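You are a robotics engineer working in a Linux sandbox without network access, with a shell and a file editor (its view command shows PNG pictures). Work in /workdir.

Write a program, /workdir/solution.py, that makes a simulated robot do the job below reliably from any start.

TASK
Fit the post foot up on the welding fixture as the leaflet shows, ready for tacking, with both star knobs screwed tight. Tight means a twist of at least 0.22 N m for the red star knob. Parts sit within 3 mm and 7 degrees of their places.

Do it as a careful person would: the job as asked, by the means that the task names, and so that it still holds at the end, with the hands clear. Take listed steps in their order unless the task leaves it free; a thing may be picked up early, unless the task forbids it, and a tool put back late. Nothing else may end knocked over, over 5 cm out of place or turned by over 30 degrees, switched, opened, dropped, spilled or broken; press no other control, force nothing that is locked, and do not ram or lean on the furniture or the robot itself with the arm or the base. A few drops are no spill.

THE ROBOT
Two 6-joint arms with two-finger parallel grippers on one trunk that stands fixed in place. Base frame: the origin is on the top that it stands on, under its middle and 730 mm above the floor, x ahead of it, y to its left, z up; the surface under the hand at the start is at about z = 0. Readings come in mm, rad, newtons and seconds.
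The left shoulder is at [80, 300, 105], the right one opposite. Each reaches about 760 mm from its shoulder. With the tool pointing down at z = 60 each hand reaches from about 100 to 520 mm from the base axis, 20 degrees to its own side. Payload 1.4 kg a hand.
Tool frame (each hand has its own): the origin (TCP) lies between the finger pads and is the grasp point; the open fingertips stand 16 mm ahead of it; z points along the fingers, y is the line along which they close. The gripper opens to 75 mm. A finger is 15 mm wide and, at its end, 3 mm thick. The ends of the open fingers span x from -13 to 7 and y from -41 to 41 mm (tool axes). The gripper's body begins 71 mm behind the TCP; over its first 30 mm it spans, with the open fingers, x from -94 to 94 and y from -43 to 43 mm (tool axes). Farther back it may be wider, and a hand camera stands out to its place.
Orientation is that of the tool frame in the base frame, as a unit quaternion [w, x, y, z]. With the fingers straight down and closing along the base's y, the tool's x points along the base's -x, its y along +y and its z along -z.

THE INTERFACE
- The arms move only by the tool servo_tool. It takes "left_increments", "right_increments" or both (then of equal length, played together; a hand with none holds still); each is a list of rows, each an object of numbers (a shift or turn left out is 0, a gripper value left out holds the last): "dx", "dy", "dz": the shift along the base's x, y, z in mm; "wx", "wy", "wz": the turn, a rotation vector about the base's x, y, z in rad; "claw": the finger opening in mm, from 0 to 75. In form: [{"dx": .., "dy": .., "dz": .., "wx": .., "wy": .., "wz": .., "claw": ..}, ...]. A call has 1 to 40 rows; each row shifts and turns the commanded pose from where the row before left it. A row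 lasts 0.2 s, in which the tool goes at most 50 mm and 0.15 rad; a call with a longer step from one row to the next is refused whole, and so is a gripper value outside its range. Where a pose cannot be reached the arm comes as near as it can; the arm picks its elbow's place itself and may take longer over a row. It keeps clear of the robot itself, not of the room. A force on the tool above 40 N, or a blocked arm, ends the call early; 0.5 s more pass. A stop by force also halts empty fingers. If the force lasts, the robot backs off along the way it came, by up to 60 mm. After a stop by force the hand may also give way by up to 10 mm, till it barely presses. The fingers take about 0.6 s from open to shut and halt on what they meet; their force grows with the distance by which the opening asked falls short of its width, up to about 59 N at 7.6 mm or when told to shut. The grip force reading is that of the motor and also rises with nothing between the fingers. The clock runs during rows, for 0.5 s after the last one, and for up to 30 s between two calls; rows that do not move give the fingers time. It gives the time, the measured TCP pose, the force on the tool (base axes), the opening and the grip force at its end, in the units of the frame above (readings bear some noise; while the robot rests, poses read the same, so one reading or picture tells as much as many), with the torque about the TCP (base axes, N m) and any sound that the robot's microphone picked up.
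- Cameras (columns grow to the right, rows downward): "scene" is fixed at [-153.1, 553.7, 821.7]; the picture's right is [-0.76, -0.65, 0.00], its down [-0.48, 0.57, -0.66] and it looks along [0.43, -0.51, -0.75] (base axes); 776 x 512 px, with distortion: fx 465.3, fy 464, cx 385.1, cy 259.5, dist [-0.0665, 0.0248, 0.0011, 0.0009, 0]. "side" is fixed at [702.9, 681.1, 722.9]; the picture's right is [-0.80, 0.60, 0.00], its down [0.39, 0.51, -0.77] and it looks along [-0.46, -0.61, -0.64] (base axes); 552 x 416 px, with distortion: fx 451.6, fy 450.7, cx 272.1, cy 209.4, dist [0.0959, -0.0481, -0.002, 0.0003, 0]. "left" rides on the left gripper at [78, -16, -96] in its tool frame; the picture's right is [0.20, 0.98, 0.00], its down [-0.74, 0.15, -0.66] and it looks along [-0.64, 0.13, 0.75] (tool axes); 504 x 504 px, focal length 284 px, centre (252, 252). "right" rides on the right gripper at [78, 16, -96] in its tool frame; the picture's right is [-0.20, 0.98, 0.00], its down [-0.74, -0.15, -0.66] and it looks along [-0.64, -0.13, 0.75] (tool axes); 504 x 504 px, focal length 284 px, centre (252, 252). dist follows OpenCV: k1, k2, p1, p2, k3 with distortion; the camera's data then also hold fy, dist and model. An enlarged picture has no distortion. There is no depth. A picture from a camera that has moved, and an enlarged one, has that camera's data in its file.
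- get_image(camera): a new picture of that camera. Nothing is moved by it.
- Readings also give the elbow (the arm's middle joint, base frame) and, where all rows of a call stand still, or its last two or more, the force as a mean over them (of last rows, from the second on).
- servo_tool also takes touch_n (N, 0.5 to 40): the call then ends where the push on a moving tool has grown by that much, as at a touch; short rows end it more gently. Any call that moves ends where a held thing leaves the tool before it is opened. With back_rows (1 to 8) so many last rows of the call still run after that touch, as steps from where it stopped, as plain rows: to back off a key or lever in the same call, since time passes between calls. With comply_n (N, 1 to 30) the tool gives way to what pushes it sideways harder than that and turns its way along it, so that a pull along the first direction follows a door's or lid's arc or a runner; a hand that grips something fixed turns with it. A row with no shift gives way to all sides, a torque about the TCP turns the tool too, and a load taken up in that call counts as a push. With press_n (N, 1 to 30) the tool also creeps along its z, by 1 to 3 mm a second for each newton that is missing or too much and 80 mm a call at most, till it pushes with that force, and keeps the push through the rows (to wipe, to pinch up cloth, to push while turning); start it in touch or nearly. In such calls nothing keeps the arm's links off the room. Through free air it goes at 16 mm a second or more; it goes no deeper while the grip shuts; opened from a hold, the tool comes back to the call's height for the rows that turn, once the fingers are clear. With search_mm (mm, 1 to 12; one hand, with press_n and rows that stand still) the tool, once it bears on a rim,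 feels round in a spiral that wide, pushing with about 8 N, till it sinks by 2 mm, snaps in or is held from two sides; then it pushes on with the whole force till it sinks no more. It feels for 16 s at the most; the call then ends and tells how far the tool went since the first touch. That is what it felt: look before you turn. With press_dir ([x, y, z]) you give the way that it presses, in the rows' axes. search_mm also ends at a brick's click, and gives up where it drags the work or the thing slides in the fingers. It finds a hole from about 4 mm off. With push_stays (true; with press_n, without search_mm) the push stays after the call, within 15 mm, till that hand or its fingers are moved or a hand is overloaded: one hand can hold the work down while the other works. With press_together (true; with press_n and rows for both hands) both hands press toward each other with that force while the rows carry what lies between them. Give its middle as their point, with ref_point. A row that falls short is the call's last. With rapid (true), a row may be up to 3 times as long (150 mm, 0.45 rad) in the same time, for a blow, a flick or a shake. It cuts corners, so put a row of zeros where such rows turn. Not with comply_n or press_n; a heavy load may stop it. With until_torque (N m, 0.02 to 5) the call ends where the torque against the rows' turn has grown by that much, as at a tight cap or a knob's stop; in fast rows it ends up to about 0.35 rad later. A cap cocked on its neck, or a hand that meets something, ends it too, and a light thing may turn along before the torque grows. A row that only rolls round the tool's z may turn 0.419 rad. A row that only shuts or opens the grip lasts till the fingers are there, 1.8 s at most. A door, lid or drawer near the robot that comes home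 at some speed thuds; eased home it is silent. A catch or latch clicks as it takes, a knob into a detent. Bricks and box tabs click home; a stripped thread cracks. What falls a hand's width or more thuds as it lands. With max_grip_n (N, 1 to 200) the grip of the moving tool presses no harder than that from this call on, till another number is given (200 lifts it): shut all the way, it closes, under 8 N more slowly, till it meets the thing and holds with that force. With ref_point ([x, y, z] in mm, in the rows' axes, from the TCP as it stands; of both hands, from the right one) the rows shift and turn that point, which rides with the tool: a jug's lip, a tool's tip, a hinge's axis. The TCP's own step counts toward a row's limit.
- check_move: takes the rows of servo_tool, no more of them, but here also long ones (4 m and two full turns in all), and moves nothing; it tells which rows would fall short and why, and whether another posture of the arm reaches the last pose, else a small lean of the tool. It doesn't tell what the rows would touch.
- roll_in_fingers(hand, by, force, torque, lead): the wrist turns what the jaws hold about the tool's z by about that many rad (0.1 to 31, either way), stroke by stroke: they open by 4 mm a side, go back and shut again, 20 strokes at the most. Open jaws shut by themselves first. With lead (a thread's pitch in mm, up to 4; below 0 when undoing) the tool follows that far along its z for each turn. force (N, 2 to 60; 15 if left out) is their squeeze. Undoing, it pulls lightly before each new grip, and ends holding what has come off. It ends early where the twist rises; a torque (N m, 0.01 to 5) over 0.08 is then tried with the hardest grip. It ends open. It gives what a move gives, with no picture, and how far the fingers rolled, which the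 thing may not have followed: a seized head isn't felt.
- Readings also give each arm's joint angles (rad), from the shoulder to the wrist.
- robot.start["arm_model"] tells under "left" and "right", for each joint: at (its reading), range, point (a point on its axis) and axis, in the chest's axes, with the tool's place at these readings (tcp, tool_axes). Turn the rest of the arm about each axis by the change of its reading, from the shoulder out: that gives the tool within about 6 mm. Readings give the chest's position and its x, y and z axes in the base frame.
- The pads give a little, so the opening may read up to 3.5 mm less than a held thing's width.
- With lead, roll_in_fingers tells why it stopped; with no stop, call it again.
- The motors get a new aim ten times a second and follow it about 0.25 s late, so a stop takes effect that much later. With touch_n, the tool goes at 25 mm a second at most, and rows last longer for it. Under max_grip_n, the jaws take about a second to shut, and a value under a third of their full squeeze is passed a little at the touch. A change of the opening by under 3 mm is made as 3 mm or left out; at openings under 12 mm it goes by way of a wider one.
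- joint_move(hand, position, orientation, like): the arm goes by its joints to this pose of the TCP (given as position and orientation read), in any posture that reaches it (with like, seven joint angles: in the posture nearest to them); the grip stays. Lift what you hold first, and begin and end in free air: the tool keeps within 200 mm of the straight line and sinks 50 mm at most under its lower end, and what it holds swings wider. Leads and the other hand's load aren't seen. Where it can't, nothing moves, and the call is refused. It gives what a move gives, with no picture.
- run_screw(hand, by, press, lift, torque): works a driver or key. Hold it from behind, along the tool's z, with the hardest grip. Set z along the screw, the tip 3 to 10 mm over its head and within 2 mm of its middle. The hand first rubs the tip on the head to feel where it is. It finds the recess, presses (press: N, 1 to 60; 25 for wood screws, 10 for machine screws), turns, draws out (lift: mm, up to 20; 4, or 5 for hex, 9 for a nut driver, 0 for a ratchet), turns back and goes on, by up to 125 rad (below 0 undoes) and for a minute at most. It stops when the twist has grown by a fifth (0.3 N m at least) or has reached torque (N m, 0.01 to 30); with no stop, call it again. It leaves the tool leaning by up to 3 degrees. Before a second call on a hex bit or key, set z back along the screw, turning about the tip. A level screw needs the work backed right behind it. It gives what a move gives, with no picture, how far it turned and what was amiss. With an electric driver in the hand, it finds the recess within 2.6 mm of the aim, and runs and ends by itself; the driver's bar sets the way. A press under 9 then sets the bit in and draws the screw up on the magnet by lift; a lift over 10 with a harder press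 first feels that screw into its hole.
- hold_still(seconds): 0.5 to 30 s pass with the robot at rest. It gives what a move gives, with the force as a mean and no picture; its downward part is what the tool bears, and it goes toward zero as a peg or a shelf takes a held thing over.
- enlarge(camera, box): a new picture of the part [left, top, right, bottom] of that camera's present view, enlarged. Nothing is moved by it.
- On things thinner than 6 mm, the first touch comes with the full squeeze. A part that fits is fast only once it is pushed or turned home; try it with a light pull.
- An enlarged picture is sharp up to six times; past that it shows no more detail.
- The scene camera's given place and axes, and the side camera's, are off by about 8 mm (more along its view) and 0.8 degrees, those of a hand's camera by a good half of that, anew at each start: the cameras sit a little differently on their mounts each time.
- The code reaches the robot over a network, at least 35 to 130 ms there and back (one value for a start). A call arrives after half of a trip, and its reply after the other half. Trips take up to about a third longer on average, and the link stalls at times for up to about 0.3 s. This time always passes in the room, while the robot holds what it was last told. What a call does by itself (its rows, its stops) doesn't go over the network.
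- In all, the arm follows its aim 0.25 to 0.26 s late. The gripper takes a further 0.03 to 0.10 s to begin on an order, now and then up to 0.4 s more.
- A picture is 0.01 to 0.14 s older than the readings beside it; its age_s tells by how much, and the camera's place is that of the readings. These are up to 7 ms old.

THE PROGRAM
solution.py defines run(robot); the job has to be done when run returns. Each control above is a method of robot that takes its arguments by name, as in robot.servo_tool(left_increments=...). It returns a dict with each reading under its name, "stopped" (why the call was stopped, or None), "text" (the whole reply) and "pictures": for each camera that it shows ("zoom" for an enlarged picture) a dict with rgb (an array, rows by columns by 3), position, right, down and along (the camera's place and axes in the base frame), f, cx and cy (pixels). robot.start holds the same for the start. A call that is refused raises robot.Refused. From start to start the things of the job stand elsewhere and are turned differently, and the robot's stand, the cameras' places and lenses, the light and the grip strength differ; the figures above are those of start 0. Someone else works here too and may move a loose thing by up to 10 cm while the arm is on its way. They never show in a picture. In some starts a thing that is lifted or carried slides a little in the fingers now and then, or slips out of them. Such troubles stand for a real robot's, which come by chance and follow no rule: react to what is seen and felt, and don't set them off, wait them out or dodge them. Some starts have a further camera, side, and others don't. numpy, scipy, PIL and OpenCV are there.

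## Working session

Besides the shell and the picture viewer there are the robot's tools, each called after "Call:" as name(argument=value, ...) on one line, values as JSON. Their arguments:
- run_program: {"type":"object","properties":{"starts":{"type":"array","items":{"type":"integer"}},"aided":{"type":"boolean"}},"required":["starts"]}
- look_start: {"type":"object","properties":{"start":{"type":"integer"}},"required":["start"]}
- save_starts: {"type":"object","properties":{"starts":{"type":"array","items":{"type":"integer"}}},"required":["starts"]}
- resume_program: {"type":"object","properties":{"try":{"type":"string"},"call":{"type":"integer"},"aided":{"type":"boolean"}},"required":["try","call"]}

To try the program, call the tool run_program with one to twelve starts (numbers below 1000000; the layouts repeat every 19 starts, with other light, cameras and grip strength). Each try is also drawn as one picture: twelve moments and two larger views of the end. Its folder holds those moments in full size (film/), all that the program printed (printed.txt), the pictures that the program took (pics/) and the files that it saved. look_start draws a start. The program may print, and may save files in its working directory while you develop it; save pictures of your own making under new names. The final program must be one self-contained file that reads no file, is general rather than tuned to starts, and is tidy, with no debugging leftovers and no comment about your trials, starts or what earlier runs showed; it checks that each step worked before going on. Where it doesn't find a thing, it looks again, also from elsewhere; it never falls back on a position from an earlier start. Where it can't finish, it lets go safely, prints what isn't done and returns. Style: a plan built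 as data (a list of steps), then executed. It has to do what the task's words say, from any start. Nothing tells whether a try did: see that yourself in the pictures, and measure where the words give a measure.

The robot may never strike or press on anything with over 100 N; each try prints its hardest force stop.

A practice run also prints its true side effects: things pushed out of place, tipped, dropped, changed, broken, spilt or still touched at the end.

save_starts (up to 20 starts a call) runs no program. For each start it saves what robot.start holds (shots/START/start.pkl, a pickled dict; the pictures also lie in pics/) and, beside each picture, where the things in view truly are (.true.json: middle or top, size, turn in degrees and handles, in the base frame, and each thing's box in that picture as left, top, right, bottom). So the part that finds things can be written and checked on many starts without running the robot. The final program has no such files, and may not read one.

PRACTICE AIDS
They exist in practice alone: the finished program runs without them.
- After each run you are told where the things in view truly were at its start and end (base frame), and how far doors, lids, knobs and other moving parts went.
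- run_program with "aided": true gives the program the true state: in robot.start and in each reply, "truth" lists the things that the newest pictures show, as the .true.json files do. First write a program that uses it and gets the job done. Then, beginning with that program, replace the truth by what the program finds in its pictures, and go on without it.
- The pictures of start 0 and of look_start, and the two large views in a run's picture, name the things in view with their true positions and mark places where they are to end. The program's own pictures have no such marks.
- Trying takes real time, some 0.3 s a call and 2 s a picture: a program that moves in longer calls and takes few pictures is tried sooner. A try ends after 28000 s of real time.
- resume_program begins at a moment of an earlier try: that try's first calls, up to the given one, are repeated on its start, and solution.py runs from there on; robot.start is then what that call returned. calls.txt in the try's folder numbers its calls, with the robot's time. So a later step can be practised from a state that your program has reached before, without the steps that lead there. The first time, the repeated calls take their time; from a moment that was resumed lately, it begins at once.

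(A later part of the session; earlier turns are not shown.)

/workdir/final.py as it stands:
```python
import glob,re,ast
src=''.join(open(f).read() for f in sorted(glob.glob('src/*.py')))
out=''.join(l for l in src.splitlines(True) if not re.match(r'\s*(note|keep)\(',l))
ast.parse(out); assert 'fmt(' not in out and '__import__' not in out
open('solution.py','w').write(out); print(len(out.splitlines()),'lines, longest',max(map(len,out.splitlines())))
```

Call:
run_program(starts=[9668,35,60,73], aided=true)

```text
start 9668: the program ran to its end; ended at 2500 s after 884 calls; force stops 0; side effects: none; picture: runs/045_start9668/film.png
truly, at the start (base frame, mm): slotted sole plate middle [320.0, -70.0, 18.0], turned -90.0 degrees; crown plate middle [323.0, -212.0, 17.0], turned -85.0 degrees; socket pipe middle [321.0, 130.0, 43.0], turned -71.0 degrees; rest bar middle [51.0, 458.0, 14.0], turned -137.0 degrees; locating pin middle [401.0, 447.0, 24.0], turned -17.0 degrees; heel post middle [369.0, 186.0, 21.0], turned 180.0 degrees; clamp strap middle [498.0, 428.0, 6.0], turned 171.0 degrees; gusset plate middle [172.0, -229.0, 31.0], turned -90.0 degrees; cheek plate middle [172.0, -80.0, 40.0], turned -90.0 degrees; web plate middle [172.0, -158.0, 36.0], turned -90.0 degrees; rest bar middle [130.0, 650.0, 14.0], turned 9.0 degrees; locating pin middle [322.0, 604.0, 24.0], turned 86.0 degrees; heel post middle [414.0, 248.0, 21.0], turned 29.0 degrees; clamp strap middle [320.0, 303.0, 6.0], turned -98.0 degrees; gusset plate middle [228.0, -229.0, 31.0], turned -90.0 degrees; cheek plate middle [228.0, -80.0, 40.0], turned -90.0 degrees
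truly, at the end (base frame, mm): slotted sole plate middle [206.0, 186.0, 42.0], turned -90.0 degrees; crown plate middle [205.0, 185.0, 99.0], turned -89.0 degrees; socket pipe middle [204.0, 185.0, 88.0], turned -86.0 degrees; rest bar middle [205.0, 155.0, 25.0], turned 90.0 degrees; locating pin middle [205.0, 125.0, 35.0], turned -140.0 degrees; heel post middle [205.0, 65.0, 32.0], turned 135.0 degrees; clamp strap middle [206.0, 283.0, 52.0], turned 91.0 degrees; gusset plate middle [206.0, 151.0, 58.0], turned -91.0 degrees; cheek plate middle [190.0, 185.0, 67.0], turned -90.0 degrees; web plate middle [205.0, 169.0, 75.0], turned -178.0 degrees; rest bar middle [205.0, 215.0, 24.0], turned -90.0 degrees; locating pin middle [205.0, 245.0, 35.0], turned -49.0 degrees; heel post middle [205.0, 305.0, 32.0], turned 180.0 degrees; clamp strap middle [206.0, 87.0, 52.0], turned -90.0 degrees; gusset plate middle [206.0, 220.0, 58.0], turned 90.0 degrees; cheek plate middle [220.0, 186.0, 67.0], turned -90.0 degrees
While fitting the sole plate at (0, 0): the sole plate does not show in its place.
While fitting the star knob at (0, 90): the star knob does not show where it was.
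While fitting the gusset plate at (0, 35): the gusset plate does not show in its place.
While fitting the gusset plate at (0, 35): the gusset plate does not show in its place.
While fitting the gusset plate at (0, -35): the gusset plate does not show in its place.
While fitting the web plate at (0, 17): the web plate does not show where it was.
While fitting the web plate at (0, -17): the web plate does not show in its place.
While fitting the socket pipe at (0, 0): the socket pipe does not show where it was.

start 35: the program ran to its end; ended at 2201 s after 786 calls; force stops 0; side effects: none; picture: runs/045_start35/film.png
truly, at the start (base frame, mm): slotted sole plate middle [320.0, -70.0, 18.0], turned -90.0 degrees; crown plate middle [323.0, -212.0, 17.0], turned -85.0 degrees; rest bar middle [51.0, 458.0, 14.0], turned -137.0 degrees; locating pin middle [401.0, 447.0, 24.0], turned -17.0 degrees; heel post middle [369.0, 186.0, 21.0], turned 180.0 degrees; clamp strap middle [498.0, 428.0, 6.0], turned 171.0 degrees; gusset plate middle [172.0, -229.0, 31.0], turned -90.0 degrees; cheek plate middle [172.0, -80.0, 40.0], turned -90.0 degrees; web plate middle [172.0, -158.0, 36.0], turned -90.0 degrees; rest bar middle [130.0, 650.0, 14.0], turned 9.0 degrees; locating pin middle [322.0, 604.0, 24.0], turned 86.0 degrees; heel post middle [414.0, 248.0, 21.0], turned 29.0 degrees; clamp strap middle [320.0, 303.0, 6.0], turned -98.0 degrees; gusset plate middle [228.0, -229.0, 31.0], turned -90.0 degrees; cheek plate middle [228.0, -80.0, 40.0], turned -90.0 degrees; web plate middle [228.0, -158.0, 36.0], turned -90.0 degrees
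truly, at the end (base frame, mm): slotted sole plate middle [205.0, 185.0, 42.0], turned -89.0 degrees; crown plate middle [204.0, 185.0, 99.0], turned -90.0 degrees; socket pipe middle [204.0, 186.0, 89.0], turned -86.0 degrees; rest bar middle [205.0, 155.0, 25.0], turned 90.0 degrees; locating pin middle [205.0, 125.0, 35.0], turned -143.0 degrees; heel post middle [205.0, 65.0, 32.0], turned 135.0 degrees; clamp strap middle [206.0, 283.0, 52.0], turned 90.0 degrees; gusset plate middle [206.0, 151.0, 58.0], turned -89.0 degrees; cheek plate middle [190.0, 185.0, 67.0], turned -89.0 degrees; web plate middle [205.0, 168.0, 75.0], turned 179.0 degrees; rest bar middle [205.0, 215.0, 24.0], turned -90.0 degrees; locating pin middle [205.0, 245.0, 35.0], turned -52.0 degrees; heel post middle [205.0, 305.0, 32.0], turned 180.0 degrees; clamp strap middle [206.0, 85.0, 52.0], turned -91.0 degrees; gusset plate middle [205.0, 220.0, 58.0], turned 90.0 degrees; cheek plate middle [220.0, 185.0, 67.0], turned -90.0 degrees
While fitting the sole plate at (0, 0): the sole plate does not show in its place.
While fitting the clamp strap at (0, 90): the clamp strap does not show where it was.
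While fitting the star knob at (0, 90): the star knob does not show where it was.
While fitting the gusset plate at (0, -35): the gusset plate does not show in its place.
While fitting the cheek plate at (15, 0): the cheek plate does not show in its place.
While fitting the web plate at (0, -17): the web plate does not show in its place.
While fitting the crown plate at (0, 0): the crown plate does not show in its place.

start 60: the program ran to its end; ended at 2240 s after 742 calls; force stops 0; side effects: none; picture: runs/045_start60/film.png
truly, at the start (base frame, mm): slotted sole plate middle [370.0, -70.0, 18.0], turned -90.0 degrees; crown plate middle [371.0, -208.0, 17.0], turned -86.0 degrees; socket pipe middle [348.0, 94.0, 43.0], turned -59.0 degrees; rest bar middle [428.0, 346.0, 14.0], turned -17.0 degrees; locating pin middle [83.0, 500.0, 24.0], turned 79.0 degrees; heel post middle [470.0, 588.0, 21.0], turned -78.0 degrees; clamp strap middle [332.0, 541.0, 8.0], turned -113.0 degrees; gusset plate middle [222.0, -229.0, 31.0], turned -90.0 degrees; cheek plate middle [222.0, -80.0, 40.0], turned -90.0 degrees; web plate middle [222.0, -158.0, 36.0], turned -90.0 degrees; rest bar middle [160.0, 554.0, 17.0], turned 81.0 degrees; locating pin middle [423.0, 564.0, 24.0], turned -130.0 degrees; heel post middle [412.0, 513.0, 21.0], turned -7.0 degrees; clamp strap middle [125.0, 408.0, 6.0], turned -22.0 degrees; gusset plate middle [278.0, -229.0, 31.0], turned -90.0 degrees; cheek plate middle [278.0, -80.0, 40.0], turned -90.0 degrees
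truly, at the end (base frame, mm): slotted sole plate middle [255.0, 185.0, 42.0], turned -89.0 degrees; crown plate middle [254.0, 186.0, 99.0], turned -89.0 degrees; socket pipe middle [254.0, 186.0, 88.0], turned -58.0 degrees; rest bar middle [255.0, 155.0, 25.0], turned -90.0 degrees; locating pin middle [255.0, 125.0, 35.0], turned -124.0 degrees; heel post middle [255.0, 305.0, 32.0], turned -122.0 degrees; clamp strap middle [256.0, 283.0, 52.0], turned 90.0 degrees; gusset plate middle [256.0, 151.0, 58.0], turned -89.0 degrees; cheek plate middle [240.0, 185.0, 67.0], turned -89.0 degrees; web plate middle [255.0, 169.0, 75.0], turned 1.0 degrees; rest bar middle [255.0, 215.0, 24.0], turned 90.0 degrees; clamp strap middle [256.0, 86.0, 52.0], turned -91.0 degrees; gusset plate middle [255.0, 219.0, 58.0], turned 90.0 degrees; cheek plate middle [270.0, 186.0, 67.0], turned -89.0 degrees; web plate middle [254.0, 202.0, 75.0], turned -179.0 degrees; red star knob middle [255.0, 275.0, 69.0], turned -24.0 degrees
While fitting the heel post at (0, 120): the heel post does not show where it was.
While fitting the heel post at (0, -120): the heel post does not show where it was.
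While fitting the sole plate at (0, 0): the sole plate does not show where it was.
While fitting the sole plate at (0, 0): the sole plate does not show in its place.
While fitting the star knob at (0, -90): the star knob does not show where it was.
While fitting the gusset plate at (0, 35): the gusset plate does not show in its place.
While fitting the gusset plate at (0, 35): the gusset plate does not show in its place.
While fitting the cheek plate at (15, 0): the cheek plate does not show in its place.
While fitting the web plate at (0, 17): the web plate does not show in its place.
While fitting the web plate at (0, -17): the left arm fell short of its aim.

start 73: the program ran to its end; ended at 2014 s after 744 calls; force stops 0; side effects: none; picture: runs/045_start73/film.png
truly, at the start (base frame, mm): slotted sole plate middle [320.0, -70.0, 18.0], turned -90.0 degrees; crown plate middle [323.0, -212.0, 17.0], turned -85.0 degrees; socket pipe middle [321.0, 130.0, 43.0], turned -71.0 degrees; rest bar middle [51.0, 458.0, 14.0], turned -137.0 degrees; locating pin middle [401.0, 447.0, 24.0], turned -17.0 degrees; heel post middle [369.0, 186.0, 21.0], turned 180.0 degrees; clamp strap middle [498.0, 428.0, 6.0], turned 171.0 degrees; gusset plate middle [172.0, -229.0, 31.0], turned -90.0 degrees; cheek plate middle [172.0, -80.0, 40.0], turned -90.0 degrees; web plate middle [172.0, -158.0, 36.0], turned -90.0 degrees; rest bar middle [130.0, 650.0, 14.0], turned 9.0 degrees; locating pin middle [322.0, 604.0, 24.0], turned 86.0 degrees; heel post middle [414.0, 248.0, 21.0], turned 29.0 degrees; clamp strap middle [320.0, 303.0, 6.0], turned -98.0 degrees; gusset plate middle [228.0, -229.0, 31.0], turned -90.0 degrees; cheek plate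 middle [228.0, -80.0, 40.0], turned -90.0 degrees
truly, at the end (base frame, mm): slotted sole plate middle [205.0, 185.0, 42.0], turned -89.0 degrees; crown plate middle [204.0, 185.0, 99.0], turned -89.0 degrees; socket pipe middle [203.0, 186.0, 88.0], turned -86.0 degrees; rest bar middle [205.0, 155.0, 25.0], turned 90.0 degrees; locating pin middle [205.0, 125.0, 35.0], turned -146.0 degrees; heel post middle [205.0, 65.0, 32.0], turned 135.0 degrees; clamp strap middle [206.0, 284.0, 52.0], turned 90.0 degrees; gusset plate middle [206.0, 151.0, 59.0], turned -89.0 degrees; cheek plate middle [190.0, 185.0, 67.0], turned -89.0 degrees; web plate middle [205.0, 168.0, 75.0], turned 179.0 degrees; rest bar middle [205.0, 215.0, 24.0], turned -90.0 degrees; locating pin middle [205.0, 245.0, 35.0], turned -56.0 degrees; heel post middle [205.0, 305.0, 32.0], turned 180.0 degrees; clamp strap middle [206.0, 86.0, 52.0], turned -91.0 degrees; gusset plate middle [205.0, 219.0, 58.0], turned 91.0 degrees; cheek plate middle [220.0, 185.0, 67.0], turned -89.0 degrees
While fitting the locating pin at (0, 60): the locating pin does not show where it was.
While fitting the cheek plate at (15, 0): the cheek plate does not show in its place.
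While fitting the cheek plate at (-15, 0): the cheek plate does not show where it was.
While fitting the web plate at (0, 17): the web plate does not show in its place.
While fitting the web plate at (0, -17): the web plate does not show where it was.
```

```bash
cd /workdir; python3 - <<'E'
import re,glob
for f in sorted(glob.glob('runs/045*/notes.txt')):
    t=open(f).read(); print('==',f)
    for line in t.split('\n'):
        items=[i.strip() for i in line.split(';')]
        out=[]
        for k,i in enumerate(items):
            if i.startswith('TROUBLE'): out.append(i[8:50])
            if i.startswith('absent'): out.append(i[7:])
            if i.startswith('STANDS'): out.append(i+' '+items[k+1] if k+1<len(items) else i)
            if i.startswith(('true','used','found')): out.append(i)
        if out: print(' | '.join(out))
    s=[float(x) for x in re.findall(r'sits (\d\.\d+)',t)]; print('sits',sorted(s)[:8])
E
```

```text
== runs/045_start35/notes.txt
found star knob [454. 514.  11.] 1.0 | found star knob [381. 126.  11.] 1.0 | found clamp strap [486. 430.   6.] 1.0 | found clamp strap [309. 305.   6.] 1.0 | found heel post [402. 251.  21.] 1.0 | found heel post [358. 188.  20.] 1.0 | found locating pin [309. 605.  23.] 1.0 | found locating pin [388. 448.  23.] 1.0 | found rest bar [117. 651.  13.] 1.0 | found socket pipe [310. 132.  43.] 1.0 | found rest bar [ 38. 458.  13.] 1.0
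the sole plate does not show in its place | gusse 0.2 | gusse 0.18 | cheek 0.16 | cheek 0.15 | web p 0.09 | web p 0.12 | crown 0.13 | socke 0.08 | STANDS 4 sits 0.85 5038 [-0.0 -0.0 -0.1 -0.0 -0.0 0.7]
the clamp strap does not show where it was | STANDS 4 sits 0.01 21 [0.5 0.2 -0.4 0.3 0.4 -0.3] | found clamp strap [533. 483.   6.] 1.0
true 0.71 [0.7 0.9 0.0 -0.0 -0.1 -0.2]
the star knob does not show where it was | STANDS 4 sits 0.5 1958 [0.5 -1.7 -2.1 0.6 -0.2 -0.3] | found star knob [453. 514.  11.] 1.0
the gusset plate does not show in its plac | cheek 0.13 | cheek 0.19 | web p 0.13 | web p 0.14 | crown 0.13 | socke 0.1 | STANDS 4 sits 0.75 987 [-0.1 0.8 -0.4 0.0 -0.9 -0.2]
the cheek plate does not show in its place | cheek 0.11 | web p 0.17 | web p 0.18 | crown 0.12 | socke 0.11 | STANDS 4 sits 0.75 2600 [-0.0 -0.0 -0.2 0.0 -0.4 0.5]
the web plate does not show in its place | crown 0.19 | socke 0.14 | STANDS 4 sits 0.79 1928 [-0.4 0.0 -0.2 -0.1 0.1 0.1]
the crown plate does not show in its place | socke 0.17 | STANDS 4 sits 0.82 3614 [-0.8 -0.5 -0.4 -0.1 -0.5 -0.1]
sits [0.01, 0.5, 0.66, 0.67, 0.7, 0.7, 0.71, 0.71]
== runs/045_start60/notes.txt
found star knob [417. 455.  11.] 1.0 | found star knob [429. 272.  11.] 1.0 | found clamp strap [318. 544.   8.] 0.99 | found clamp strap [113. 410.   6.] 1.0 | found heel post [398. 517.  20.] 1.0 | found heel post [457. 593.  21.] 1.0 | found locating pin [ 69. 501.  23.] 1.0 | found locating pin [409. 568.  23.] 1.0 | found rest bar [146. 557.  13.] 1.0 | found rest bar [417. 350.  13.] 1.0 | found socket pipe [339.  97.  43.] 1.0
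true 0.72 [-0.9 0.8 0.0 0.0 -0.0 0.0]
the heel post does not show where it was | STANDS 4 sits 0.57 1239 [-0.1 0.2 0.5 0.1 0.2 0.0]
true 0.73 [-0.3 -0.8 -0.0 0.0 -0.0 -0.0] | used [0.0 0.0 0.0 0.0 0.0 0.0]
true 0.71 [1.3 2.3 0.0 0.0 0.0 0.0]
the heel post does not show where it was | STANDS 4 sits 0.68 1479 [0.5 0.0 -0.1 0.3 0.6 0.0]
true 0.7 [1.9 0.8 0.0 0.0 -0.0 -0.0] | used [2.2 1.9 -1.4 0.3 -0.3 -0.3]
true 0.71 [-0.5 -2.1 2.1 -0.6 -0.3 -0.3]
the sole plate does not show where it was | STANDS 4 sits 0.81 5326 [0.0 -0.0 0.4 -0.3 0.0 -0.2]
true 0.7 [-0.5 -1.9 2.4 -0.6 -0.1 -0.0] | used [-0.6 -1.9 1.7 -0.5 0.0 0.0]
the sole plate does not show in its place | gusse 0.21 | gusse 0.17 | cheek 0.15 | cheek 0.12 | web p 0.13 | web p 0.15 | crown 0.19 | socke 0.11 | STANDS 4 sits 0.82 4728 [-0.0 -0.5 -0.1 0.0 -0.1 0.7]
true 0.7 [1.4 -1.8 0.0 -0.0 -0.0 -0.5]
the star knob does not show where it was | STANDS 4 sits 0.61 2425 [0.2 0.5 1.0 -0.1 0.0 -0.4]
true 0.68 [1.6 -0.8 -0.2 -0.0 -0.0 0.1] | used [0.0 0.0 0.0 0.0 0.0 0.0]
the gusset plate does not show in its plac | gusse 0.16 | cheek 0.17 | cheek 0.13 | web p 0.1 | web p 0.13 | crown 0.12 | socke 0.08 | STANDS 4 sits 0.6 802 [-0.5 -1.8 -0.3 0.0 -0.8 -0.4]
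true 0.51 [0.8 -0.4 -0.1 0.0 -1.0 0.1] | used [0.4 -0.6 -0.5 -0.4 0.4 -0.1]
the gusset plate does not show in its plac
the cheek plate does not show in its place | cheek 0.09 | web p 0.1 | web p 0.14 | crown 0.15 | socke 0.12 | STANDS 4 sits 0.63 2355 [0.0 0.2 -0.2 -0.1 0.0 0.3]
the web plate does not show in its place | web p 0.19 | crown 0.17 | socke 0.13 | STANDS 4 sits 0.64 1695 [-0.3 0.0 -0.5 -0.3 -0.0 0.5]
the left arm fell short of its aim
sits [0.57, 0.58, 0.6, 0.6, 0.61, 0.61, 0.61, 0.62]
== runs/045_start73/notes.txt
found star knob [454. 514.  11.] 1.0 | found star knob [381. 125.  11.] 1.0 | found clamp strap [308. 304.   6.] 1.0 | found clamp strap [486. 429.   6.] 1.0 | found heel post [358. 187.  20.] 1.0 | found heel post [403. 250.  20.] 1.0 | found locating pin [310. 605.  24.] 1.0 | found locating pin [388. 448.  23.] 1.0 | found rest bar [117. 651.  13.] 1.0 | found socket pipe [309. 131.  42.] 1.0 | found rest bar [ 39. 458.  13.] 1.0
true 0.79 [0.9 1.6 -0.0 -0.0 0.0 -0.0]
the locating pin does not show where it wa | STANDS 4 sits 0.75 1591 [0.1 -0.8 0.0 0.5 -0.0 -0.0]
true 0.76 [0.9 2.3 -0.0 -0.0 0.0 -0.0] | used [0.0 0.0 0.0 0.0 0.0 0.0]
the cheek plate does not show in its place | cheek 0.09 | web p 0.14 | web p 0.15 | crown 0.17 | socke 0.09 | STANDS 4 sits 0.68 2267 [-0.2 -0.3 -0.3 0.1 -0.6 0.5]
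true 0.76 [-0.4 -5.4 0.5 -2.8 -1.2 -0.7]
the cheek plate does not show where it was | STANDS 4 sits 0.78 2591 [-0.5 0.4 1.8 -1.0 -0.9 -0.2]
true 0.76 [0.3 -5.4 0.6 -2.8 -1.1 -0.4] | used [-1.1 -1.6 0.8 -0.7 0.1 -0.1]
the web plate does not show in its place | web p 0.27 | crown 0.19 | socke 0.16 | STANDS 4 sits 0.66 1658 [-0.1 0.0 -0.4 0.2 -0.1 -0.3]
true 0.83 [-0.2 -0.9 1.8 0.1 -0.7 -0.1]
the web plate does not show where it was | STANDS 4 sits 0.77 2040 [0.1 -0.1 0.8 0.3 0.0 -0.2]
true 0.83 [-0.6 -1.4 1.7 0.0 -0.7 0.1] | used [-1.0 -1.3 1.0 -0.4 -0.5 -0.1]
sits [0.64, 0.66, 0.67, 0.68, 0.68, 0.68, 0.68, 0.69]
== runs/045_start9668/notes.txt
found star knob [453. 516.  11.] 1.0 | found star knob [381. 125.  11.] 1.0 | found clamp strap [308. 305.   6.] 1.0 | found clamp strap [485. 430.   6.] 1.0 | found heel post [358. 188.  21.] 1.0 | found heel post [402. 250.  21.] 1.0 | found locating pin [310. 605.  24.] 1.0 | found locating pin [389. 447.  23.] 1.0 | found rest bar [116. 651.  13.] 1.0 | found socket pipe [309. 132.  42.] 1.0 | found rest bar [ 38. 459.  13.] 1.0
the sole plate does not show in its place | gusse 0.19 | gusse 0.23 | cheek 0.12 | cheek 0.16 | web p 0.11 | web p 0.13 | crown 0.14 | socke 0.06 | STANDS 4 sits 0.81 4580 [0.4 0.1 -0.1 -0.0 -0.4 0.4]
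true 0.63 [1.8 -1.6 0.0 -0.0 -0.0 -0.1]
the star knob does not show where it was | STANDS 4 sits 0.39 1567 [0.1 -2.2 2.3 -0.6 0.2 -0.2] | found star knob [454. 515.  11.] 1.0
the gusset plate does not show in its plac | gusse 0.12 | cheek 0.11 | cheek 0.09 | web p 0.13 | web p 0.13 | crown 0.12 | socke 0.06 | STANDS 4 sits 0.52 680 [0.7 1.0 -0.4 -0.2 -0.4 0.2]
true 0.35 [1.2 0.4 -0.2 -0.3 -1.6 -0.2] | used [1.0 1.2 -0.2 -0.3 0.3 0.0]
the gusset plate does not show in its plac
the gusset plate does not show in its plac | cheek 0.11 | cheek 0.15 | web p 0.14 | web p 0.14 | crown 0.15 | socke 0.08 | STANDS 4 sits 0.16 230 [-3.1 -1.0 0.5 2.2 -3.8 -0.2] | found gusset plate [190. 180.  59.] -0.02
true 0.61 [-0.0 -1.1 1.4 0.1 -1.7 -0.9]
the web plate does not show where it was | STANDS 4 sits 0.77 1838 [0.2 0.3 0.3 -0.0 0.0 -0.3]
true 0.62 [-0.6 -1.4 1.7 0.1 -1.3 -0.2] | used [-1.0 -0.4 1.7 -0.1 0.1 -0.0]
the web plate does not show in its place | crown 0.18 | socke 0.12 | STANDS 4 sits 0.7 1794 [-0.2 0.2 -0.3 -0.2 0.0 -0.3]
true 0.7 [-0.3 -1.1 -0.0 -0.0 -0.0 0.0]
the socket pipe does not show where it was | STANDS 4 sits 0.74 2348 [0.0 -0.5 0.3 0.1 -0.1 0.0]
true 0.69 [0.2 0.3 -0.0 -0.1 0.0 -0.0] | used [0.2 0.1 0.1 -0.2 -0.0 0.1]
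sits [0.16, 0.39, 0.42, 0.43, 0.52, 0.58, 0.61, 0.62]
```

```bash
cd /workdir && awk '/^@11/,/^@13/' runs/045_start9668/notes.txt | cut -c1-1300; for s in 35 73; do echo == $s; awk '/^@11/,/^@13/' runs/045_start$s/notes.txt | cut -c1-520; done
```

```text
@11 call 557 t 1543 cpu 110; 
pick gusset plate right 6.5; seen 0.84 473 [0.6 -1.1 -0.8 -1.3 0.2 -0.3]; #75; grip -1.0 [0.6 0.5 -1.0 0.2 0.1 0.1]; 
park gusset plate right 5.6; bear 0.81 2666; bear 0.79 2502; narrow/wide 0.66 0.68; load 0.66 133 [-0.9 0.5 -0.4 -0.4 0.4 0.1]; #76; #77; dip [0. 0.] [ 0.2 -2.2 -0.7] -0.7; dip [0. 0.] [-0.9  1.6 -0.4] -0.4; dip [0. 0.] [-1.9  0.2 -0.8] -0.8; dip [0. 0.] [-2.1  0.9 -0.8] -0.8; dip [0. 0.] [-1.3  0.2 -0.8] -0.8; dip [0. 0.] [-0.9  0.3 -0.8] -0.8; dip [0.25 0.  ] [ 1.   1.3 -7.4] -7.4; down 1.8 [-1.3 -3.7 -1.3]; bear 0.82 2829; bear 0.78 2698; sits 0.87 303 [1.1 3.0 -1.5 -1.0 0.1 0.9]; #78; #79; FAKESITS; 
TROUBLE the gusset plate does not show in its place; bear 0.76 3775; bear 0.73 4242; bear 0.7 3473; bear 0.67 3774; absent gusse 0.12; absent cheek 0.11; absent cheek 0.09; absent web p 0.13; absent web p 0.13; absent crown 0.12; absent socke 0.06; STANDS 4; sits 0.52 680 [0.7 1.0 -0.4 -0.2 -0.4 0.2]; #80; #81; #82; #83; 
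pick gusset plate left 1.2; FAKESEE; true 0.35 [1.2 0.4 -0.2 -0.3 -1.6 -0.2]; seen 0.2 118 [1.2 0.4 -0.2 -0.3 -1.6 -0.2]; #84; bear 0.63 2158; used [1.0 1.2 -0.2 -0.3 0.3 0.0]; grip -1.0 [-1.8 0.9 -0.5 -0.2 0.1 -0.0]; 
seat gusset plate left 0.4; bear 0.78 2651; bear 0.71 3164; narrow/wide 0.77 0.75; load 0.77 101 [-0.7 -0.1 0.1 0.0 -0.0 -0.2]; #85; #86; dip [0. 0.] [-3.3  1.2 -0.5] -0.5; dip [0. 0.] [ 0.2 -0.6 -6.2] -6.2; down 0.3 [ 0.2 -0.5  1.6]; bear 0.71 2544; bear 0.7 3446; sits 0.71 381 [0.0 -0.2 0.0 0.9 -0.8 0.7]; #87; #88; FAKESITS; 
TROUBLE the gusset plate does not show in its place; bear 0.75 3000; bear 0.67 3717; sits 0.7 508 [0.4 -0.2 -0.4 0.4 0.0 0.5]; #89; #90; 
@12 call 614 t 1697 cpu 116; 
pick gusset plate right 2.1; seen 0.84 464 [0.4 1.3 -1.4 1.7 -0.2 0.3]; #91; grip -1.0 [-0.5 -0.6 0.3 -0.0 0.1 -0.0]; 
seat gusset plate right 0.7; bear 0.82 2793; bear 0.74 2865; narrow/wide 0.76 0.8; load 0.76 218 [-0.4 0.2 0.4 -0.2 0.4 -0.1]; #92; #93; dip [0. 0.] [ 1.7  4.9 -1.4] -1.4; dip [0. 0.] [ 0.1  2.7 -0.9] -0.9; dip [0. 0.] [-0.2 -0.5 -0.8] -0.8; dip [0.25 0.25] [ 1.1  0.6 -0.7] -0.7; dip [-0.25  0.25] [ 0.1  0.7 -0.9] -0.9; dip [-0.5  0. ] [-0.   0.9 -0.8] -0.8; dip [ 0.5 -0.5] [ 0.4  0.7 -0.8] -0.8; dip [ 0.5 -0.5] [ 0.3 -0.6 -0.9] -0.9; dip [-1.  0.] [ 0.2 -0.6 -0.9] -0.9; dip [-1.  0.] [-0.9 -0.4 -1. ] -1.0; bear 0.84 2625; bear 0.75 2771; narrow/wide 0.8 0.86; load 0.86 263 [0.2 0.1 2.3 -0.7 6.4 0.6]; #94; #95; dip [0. 0.] [-3.1 -0.8 -3.3] -3.7; down 3.3 [-0.3 -0.4 -1.1]; bear 0.82 3541; bear 0.75 2831; sits 0.42 203 [-3.6 -1.5 -1.6 2.2 -5.0 2.5]; #96; #97; 
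TROUBLE the gusset plate does not show in its place; bear 0.83 4302; bear 0.87 1352; sits 0.43 216 [-3.5 -0.7 -1.2 0.4 -4.6 2.9]; #98; #99; bear 0.78 3974; bear 0.72 4219; bear 0.68 3505; bear 0.67 3822; absent cheek 0.11; absent cheek 0.15; absent web p 0.14; absent web p 0.14; absent crown 0.15; absent socke 0.08; STANDS 4; sits 0.16 230 [-3.1 -1.0 0.5 2.2 -3.8 -0.2]; #100; #101; #102; #103; still socket pipe 0.8; patch 18 [190. 180.  55.] plate -0.09; bear 0.68 3598; bear 0.75 4747; bear 0.66 3818; closer all gusset plate [194. 151.  35.] 0.49 0.52; found gusset plate [190. 180.  59.] -0.02; #104; #105; #106; 
pick gusset plate right 13.4; seen 0.69 362 [-1.5 1.7 0.2 0.9 -0.4 0.2]; #107; grip -1.0 [-0.7 -0.3 0.1 -0.1 -0.0 -0.2]; 
hand_over gusset plate right 11.9; narrow/wide 0.7 0.71; load 0.7 286 [0.1 0.4 -0.7 -0.4 1.2 0.3]; #108; other 0.64 [-1.5 -2.0 -0.2 0.8 0.2 0.6]; #109; other 0.65 [-1.4 -2.2 0.0 1.0 1.1 0.9]; #110; at [0.2 1.9 -1.7 0.4 0.1 0.1]; grip -1.0 [-2.4 0.9 0.2 -0.2 -0.4 -0.0]; 
seat gusset plate left 0.2; bear 0.77 2552; bear 0.71 3704; narrow/wide 0.75 0.74; load 0.75 226 [-0.1 0.4 0.1 0.2 -0.0 -0.3]; #111; #112; dip [0. 0.] [-2.1  2.1 -2.8] -2.4; dip [0. 0.] [-1.3  0.2 -2.6] -2.6; dip [0. 0.] [ 1.  -1.5 -7.8] -7.8; down -1.9 [-0.2  0.1 -0.5]; bear 0.66 2899; bear 0.72 4260; sits 0.62 256 [0.5 0.4 -0.1 -0.7 0.1 0.0]; #113; #114; 
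@13 call 721 t 2031 cpu 151; 
== 35
@11 call 562 t 1582 cpu 95; 
pick gusset plate right 6.5; seen 0.81 458 [-0.1 1.6 -1.3 1.7 0.2 0.6]; #74; grip -0.9 [0.8 -0.1 -0.1 -0.0 0.1 0.3]; 
park gusset plate right 5.6; bear 0.72 2344; bear 0.75 2560; narrow/wide 0.72 0.76; load 0.72 303 [0.9 0.3 -1.9 -0.8 0.9 0.7]; #75; #76; dip [0. 0.] [ 0.2 -3.9 -0.2] -0.2; dip [0. 0.] [ 0.1  0.9 -6.4] -6.4; down 1.0 [-1.  -2.8 -1.3]; bear 0.7 2503; bear 0.76 2867; sits 0.75 517 [0.1 1.0 -0.3 -2.0 0.0 0.0]; #77; #78; 
pick gusset plate left 1.2; seen 0.64 245 [1.2 -1.5 -0.7 -0.4 0.1 0.2]; #79; grip -1.0 [-0.7 0.7 -0.6 -0.2 -0.1 0.7]; 
seat gusset plate left 0.4; bear 0.84 2806; bear 0.67 2985; narrow/wide 0.81 0.8; load 0.81 283 [-0.0 -0.3 2.4 0.5 -0.5 -0.5]; #80; #81; dip [0. 0.] [-0.1 -0.2 -6.5] -6.5; down 0.4 [-0.8  1.   2.1]; bear 0.76 2790; bear 0.65 3322; sits 0.74 461 [-0.1 0.1 -0.4 0.8 0.1 0.5]; #82; #83; 
@12 call 597 t 1680 cpu 99; 
pick gusset plate right 2.0; seen 0.81 463 [-0.0 1.2 -1.1 1.6 -0.0 -0.1]; #84; grip -1.0 [0.4 -0.4 -0.3 0.2 0.2 0.2]; 
seat gusset plate right 0.6; bear 0.73 2543; bear 0.78 2813; narrow/wide 0.72 0.75; load 0.72 235 [-0.1 0.2 0.3 -0.5 0.8 0.0]; #85; #86; dip [0. 0.] [-0.7  1.5 -0.4] -0.4; dip [0. 0.] [ 0.6  3.2 -7. ] -7.0; down 1.9 [-1.7 -4.3 -1.5]; bear 0.71 2729; bear 0.77 2900; sits 0.75 344 [0.1 1.6 -0.8 -1.7 -0.1 0.7]; #87; #88; FAKESITS; 
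TROUBLE the gusset plate does not show in its place; bear 0.75 3923; bear 0.88 2078; sits 0.77 377 [0.3 1.7 -0.9 -1.0 -0.1 0.7]; #89; #90; FAKESITS; bear 0.75 3903; bear 0.73 4383; bear 0.75 4143; bear 0.79 4529; absent cheek 0.13; absent cheek 0.19; absent web p 0.13; absent web p 0.14; absent crown 0.13; absent socke 0.1; STANDS 4; sits 0.75 987 [-0.1 0.8 -0.4 0.0 -0.9 -0.2]; #91; #92; #93; #94; 
@13 call 630 t 1767 cpu 103; 
== 73
@11 call 513 t 1366 cpu 87; 
pick gusset plate right 6.5; seen 0.87 486 [-0.0 1.9 -1.4 0.7 0.5 0.7]; #63; grip -0.8 [-0.6 -1.2 -0.1 0.2 -0.2 -0.1]; 
park gusset plate right 5.6; bear 0.7 1963; bear 0.66 2576; narrow/wide 0.67 0.69; load 0.67 280 [1.0 0.2 -1.2 -1.0 1.1 0.8]; #64; #65; dip [0. 0.] [-0.7 -3.6 -1.3] -0.6; dip [0. 0.] [-0.   1.6 -7.6] -7.6; down -0.3 [ 0.4 -0.1 -1.3]; bear 0.69 2447; bear 0.66 2827; sits 0.74 507 [-0.6 0.2 -0.3 -1.1 -0.6 -0.3]; #66; #67; 
pick gusset plate left 1.2; seen 0.49 182 [1.2 -0.8 -0.5 -0.4 0.0 2.0]; #68; grip -0.8 [-0.3 1.7 -0.6 -0.5 -0.2 0.4]; 
seat gusset plate left 0.4; bear 0.79 2668; bear 0.66 2890; narrow/wide 0.79 0.79; load 0.79 250 [-0.2 -0.0 -0.2 0.5 -0.1 0.0]; #69; #70; dip [0. 0.] [-1.9  1.4 -0.4] -0.4; dip [0. 0.] [-0.5 -0.7 -6.9] -6.9; down 0.1 [0.5 1.1 0.7]; bear 0.75 2625; bear 0.64 3131; sits 0.7 375 [-0.7 -0.4 -0.2 -0.5 -1.0 0.8]; #71; #72; 
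@12 call 550 t 1468 cpu 90; 
pick gusset plate right 2.1; seen 0.85 469 [0.2 1.2 -1.0 0.9 0.2 0.1]; #73; grip -0.8 [-0.9 -0.7 -0.7 -0.0 -0.2 -0.1]; 
seat gusset plate right 0.8; bear 0.7 2041; bear 0.66 2265; narrow/wide 0.68 0.69; load 0.68 330 [1.1 0.4 -2.4 -0.2 0.3 0.3]; #74; #75; dip [0. 0.] [-1.1 -3.2  1.2] 1.2; dip [0. 0.] [ 0.3  1.9 -5.2] -5.2; down 9.3 [-0.7 -2.2 -0.6]; down 7.5 [1.4 3.2 6.6]; bear 0.71 2245; bear 0.67 2268; narrow/wide 0.71 0.73; load 0.73 349 [2.0 0.5 -3.1 -0.3 2.2 0.8]; #76; #77; dip [0. 0.] [-1.9 -1.6  2. ] 2.0; dip [0. 0.] [-0.8  0.5  2.1] 2.1; dip [0.25 0.  ] [ 0.8  1.4 -4.1] -4.1; down 1.9 [-0.2 -0.7 -1.1]; bear 0.7 2705; bear 0.
@13 call 578 t 1533 cpu 92; 
```

```bash
cd /workdir && cp dev_plain.py dev.py && python3 final.py && python3 -c "import solution" && (python3 -m pyflakes solution.py 2>/dev/null | head); diff solution_042.py solution.py; cp solution.py solution_046.py; cp -r src src_046
```

```text
2552 lines, longest 135
787a788,791
> class Unseen(Trouble):
>     """A part does not show where it should be."""
> 
> 
807a812
>         self.confirmed = False
1045a1051,1052
>         if not np.isfinite(end).all():
>             raise Blocked(self, self.aim, "cannot reach a pose")
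1196c1203
<         """Go where the camera shows these points past the other hand, unless it does so already."""
---
>         """Go where the camera shows these points past both hands, unless it does so already."""
1211,1212c1218,1220
<             eye = (self.tool(q[i]) @ self.mount)[:3, 3]
<             cost[i] += np.any([shape.hides(apply(inv(T), points), apply(inv(T), eye)) for shape, T, _ in screens], 0).mean()
---
>             tool = self.tool(q[i])
>             eye, hands = (tool @ self.mount)[:3, 3], screens + [(fingers_shape(75), tool, 3.), (body_shape(75), tool, 3.)]
>             cost[i] += np.any([shape.hides(apply(inv(T), points), apply(inv(T), eye), margin) for shape, T, margin in hands], 0).mean()
2148a2157,2158
>         if fit.share < .35 and not thing.confirmed:
>             raise Unseen(f"the {thing.name} does not show where it was")
2150,2151c2160,2161
<             raise Trouble(f"the {thing.name} is not where it was")
<         off, thing.T = gap(thing.T, T), T
---
>             T = bearings(view, self.world, thing) @ thing.T
>         off, thing.T, thing.confirmed = gap(thing.T, T), T, False
2281c2291
<             raise Trouble(f"the {thing.name} does not sit in its place")
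---
>             raise Unseen(f"the {thing.name} does not show in its place")
2301c2311
<         """Whether both hands' cameras show the part at the goal; if so, note just where it is."""
---
>         """Whether both hands' cameras show the part at the goal."""
2303c2313,2323
<         views, _ = self.both_views(arm, thing)
---
>         return self.shows_at(self.both_views(arm, thing)[0], thing, goal, .4)
> 
>     def stands(self, thing, T):
>         """Whether near pictures from several sides show the part at the pose T, as one side may give no contrast."""
>         views = self.survey.close_ups(apply(T, thing.shape.middle), 2 * thing.shape.radius + 110, 4)
>         for view in views:
>             bearings(view, self.world, thing)
>         return len(views) > 1 and self.shows_at(views, thing, T, .5)
> 
>     def shows_at(self, views, thing, goal, share):
>         """Whether the views show that share of the part's edges at the goal; if so, note just where it is."""
2308c2328
<         if fit.share < .4 or norm(off[:2]) > 3 or not -3.5 < off[2] < 2.5 or norm(off[3:5]) > 5 * DEG:
---
>         if fit.share < share or norm(off[:2]) > 3 or not -3.5 < off[2] < 2.5 or norm(off[3:5]) > 5 * DEG:
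2450c2470
<     def recover(self, thing, step, arm):
---
>     def recover(self, thing, step, arm, trouble):
2454,2455c2474,2479
<         if self.at_goal(thing, step) and not step.twist and self.sits(arm, thing, goal):
<             thing.step = step
---
>         if self.at_goal(thing, step) and not step.twist:
>             if self.sits(arm, thing, goal) or self.stands(thing, goal):
>                 thing.step = step
>                 return thing
>         elif isinstance(trouble, Unseen) and self.stands(thing, thing.T):
>             thing.confirmed = True
2468c2492
<         thing, lost, failures, patience, why = None, False, 0, PATIENCE, "no move led to the goal"
---
>         thing, lost, failures, patience, why = None, False, 0, PATIENCE, Trouble("no move led to the goal")
2473c2497
<                 raise Trouble(why)
---
>                 raise why
2478c2502
<                     thing, lost = self.recover(thing, step, arm), False
---
>                     thing, lost = self.recover(thing, step, arm, why), False
2489c2513
<                 failures, patience, why = failures + 1, patience - getattr(trouble, "weight", 1), str(trouble)
---
>                 failures, patience, why = failures + 1, patience - getattr(trouble, "weight", 1), trouble
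```

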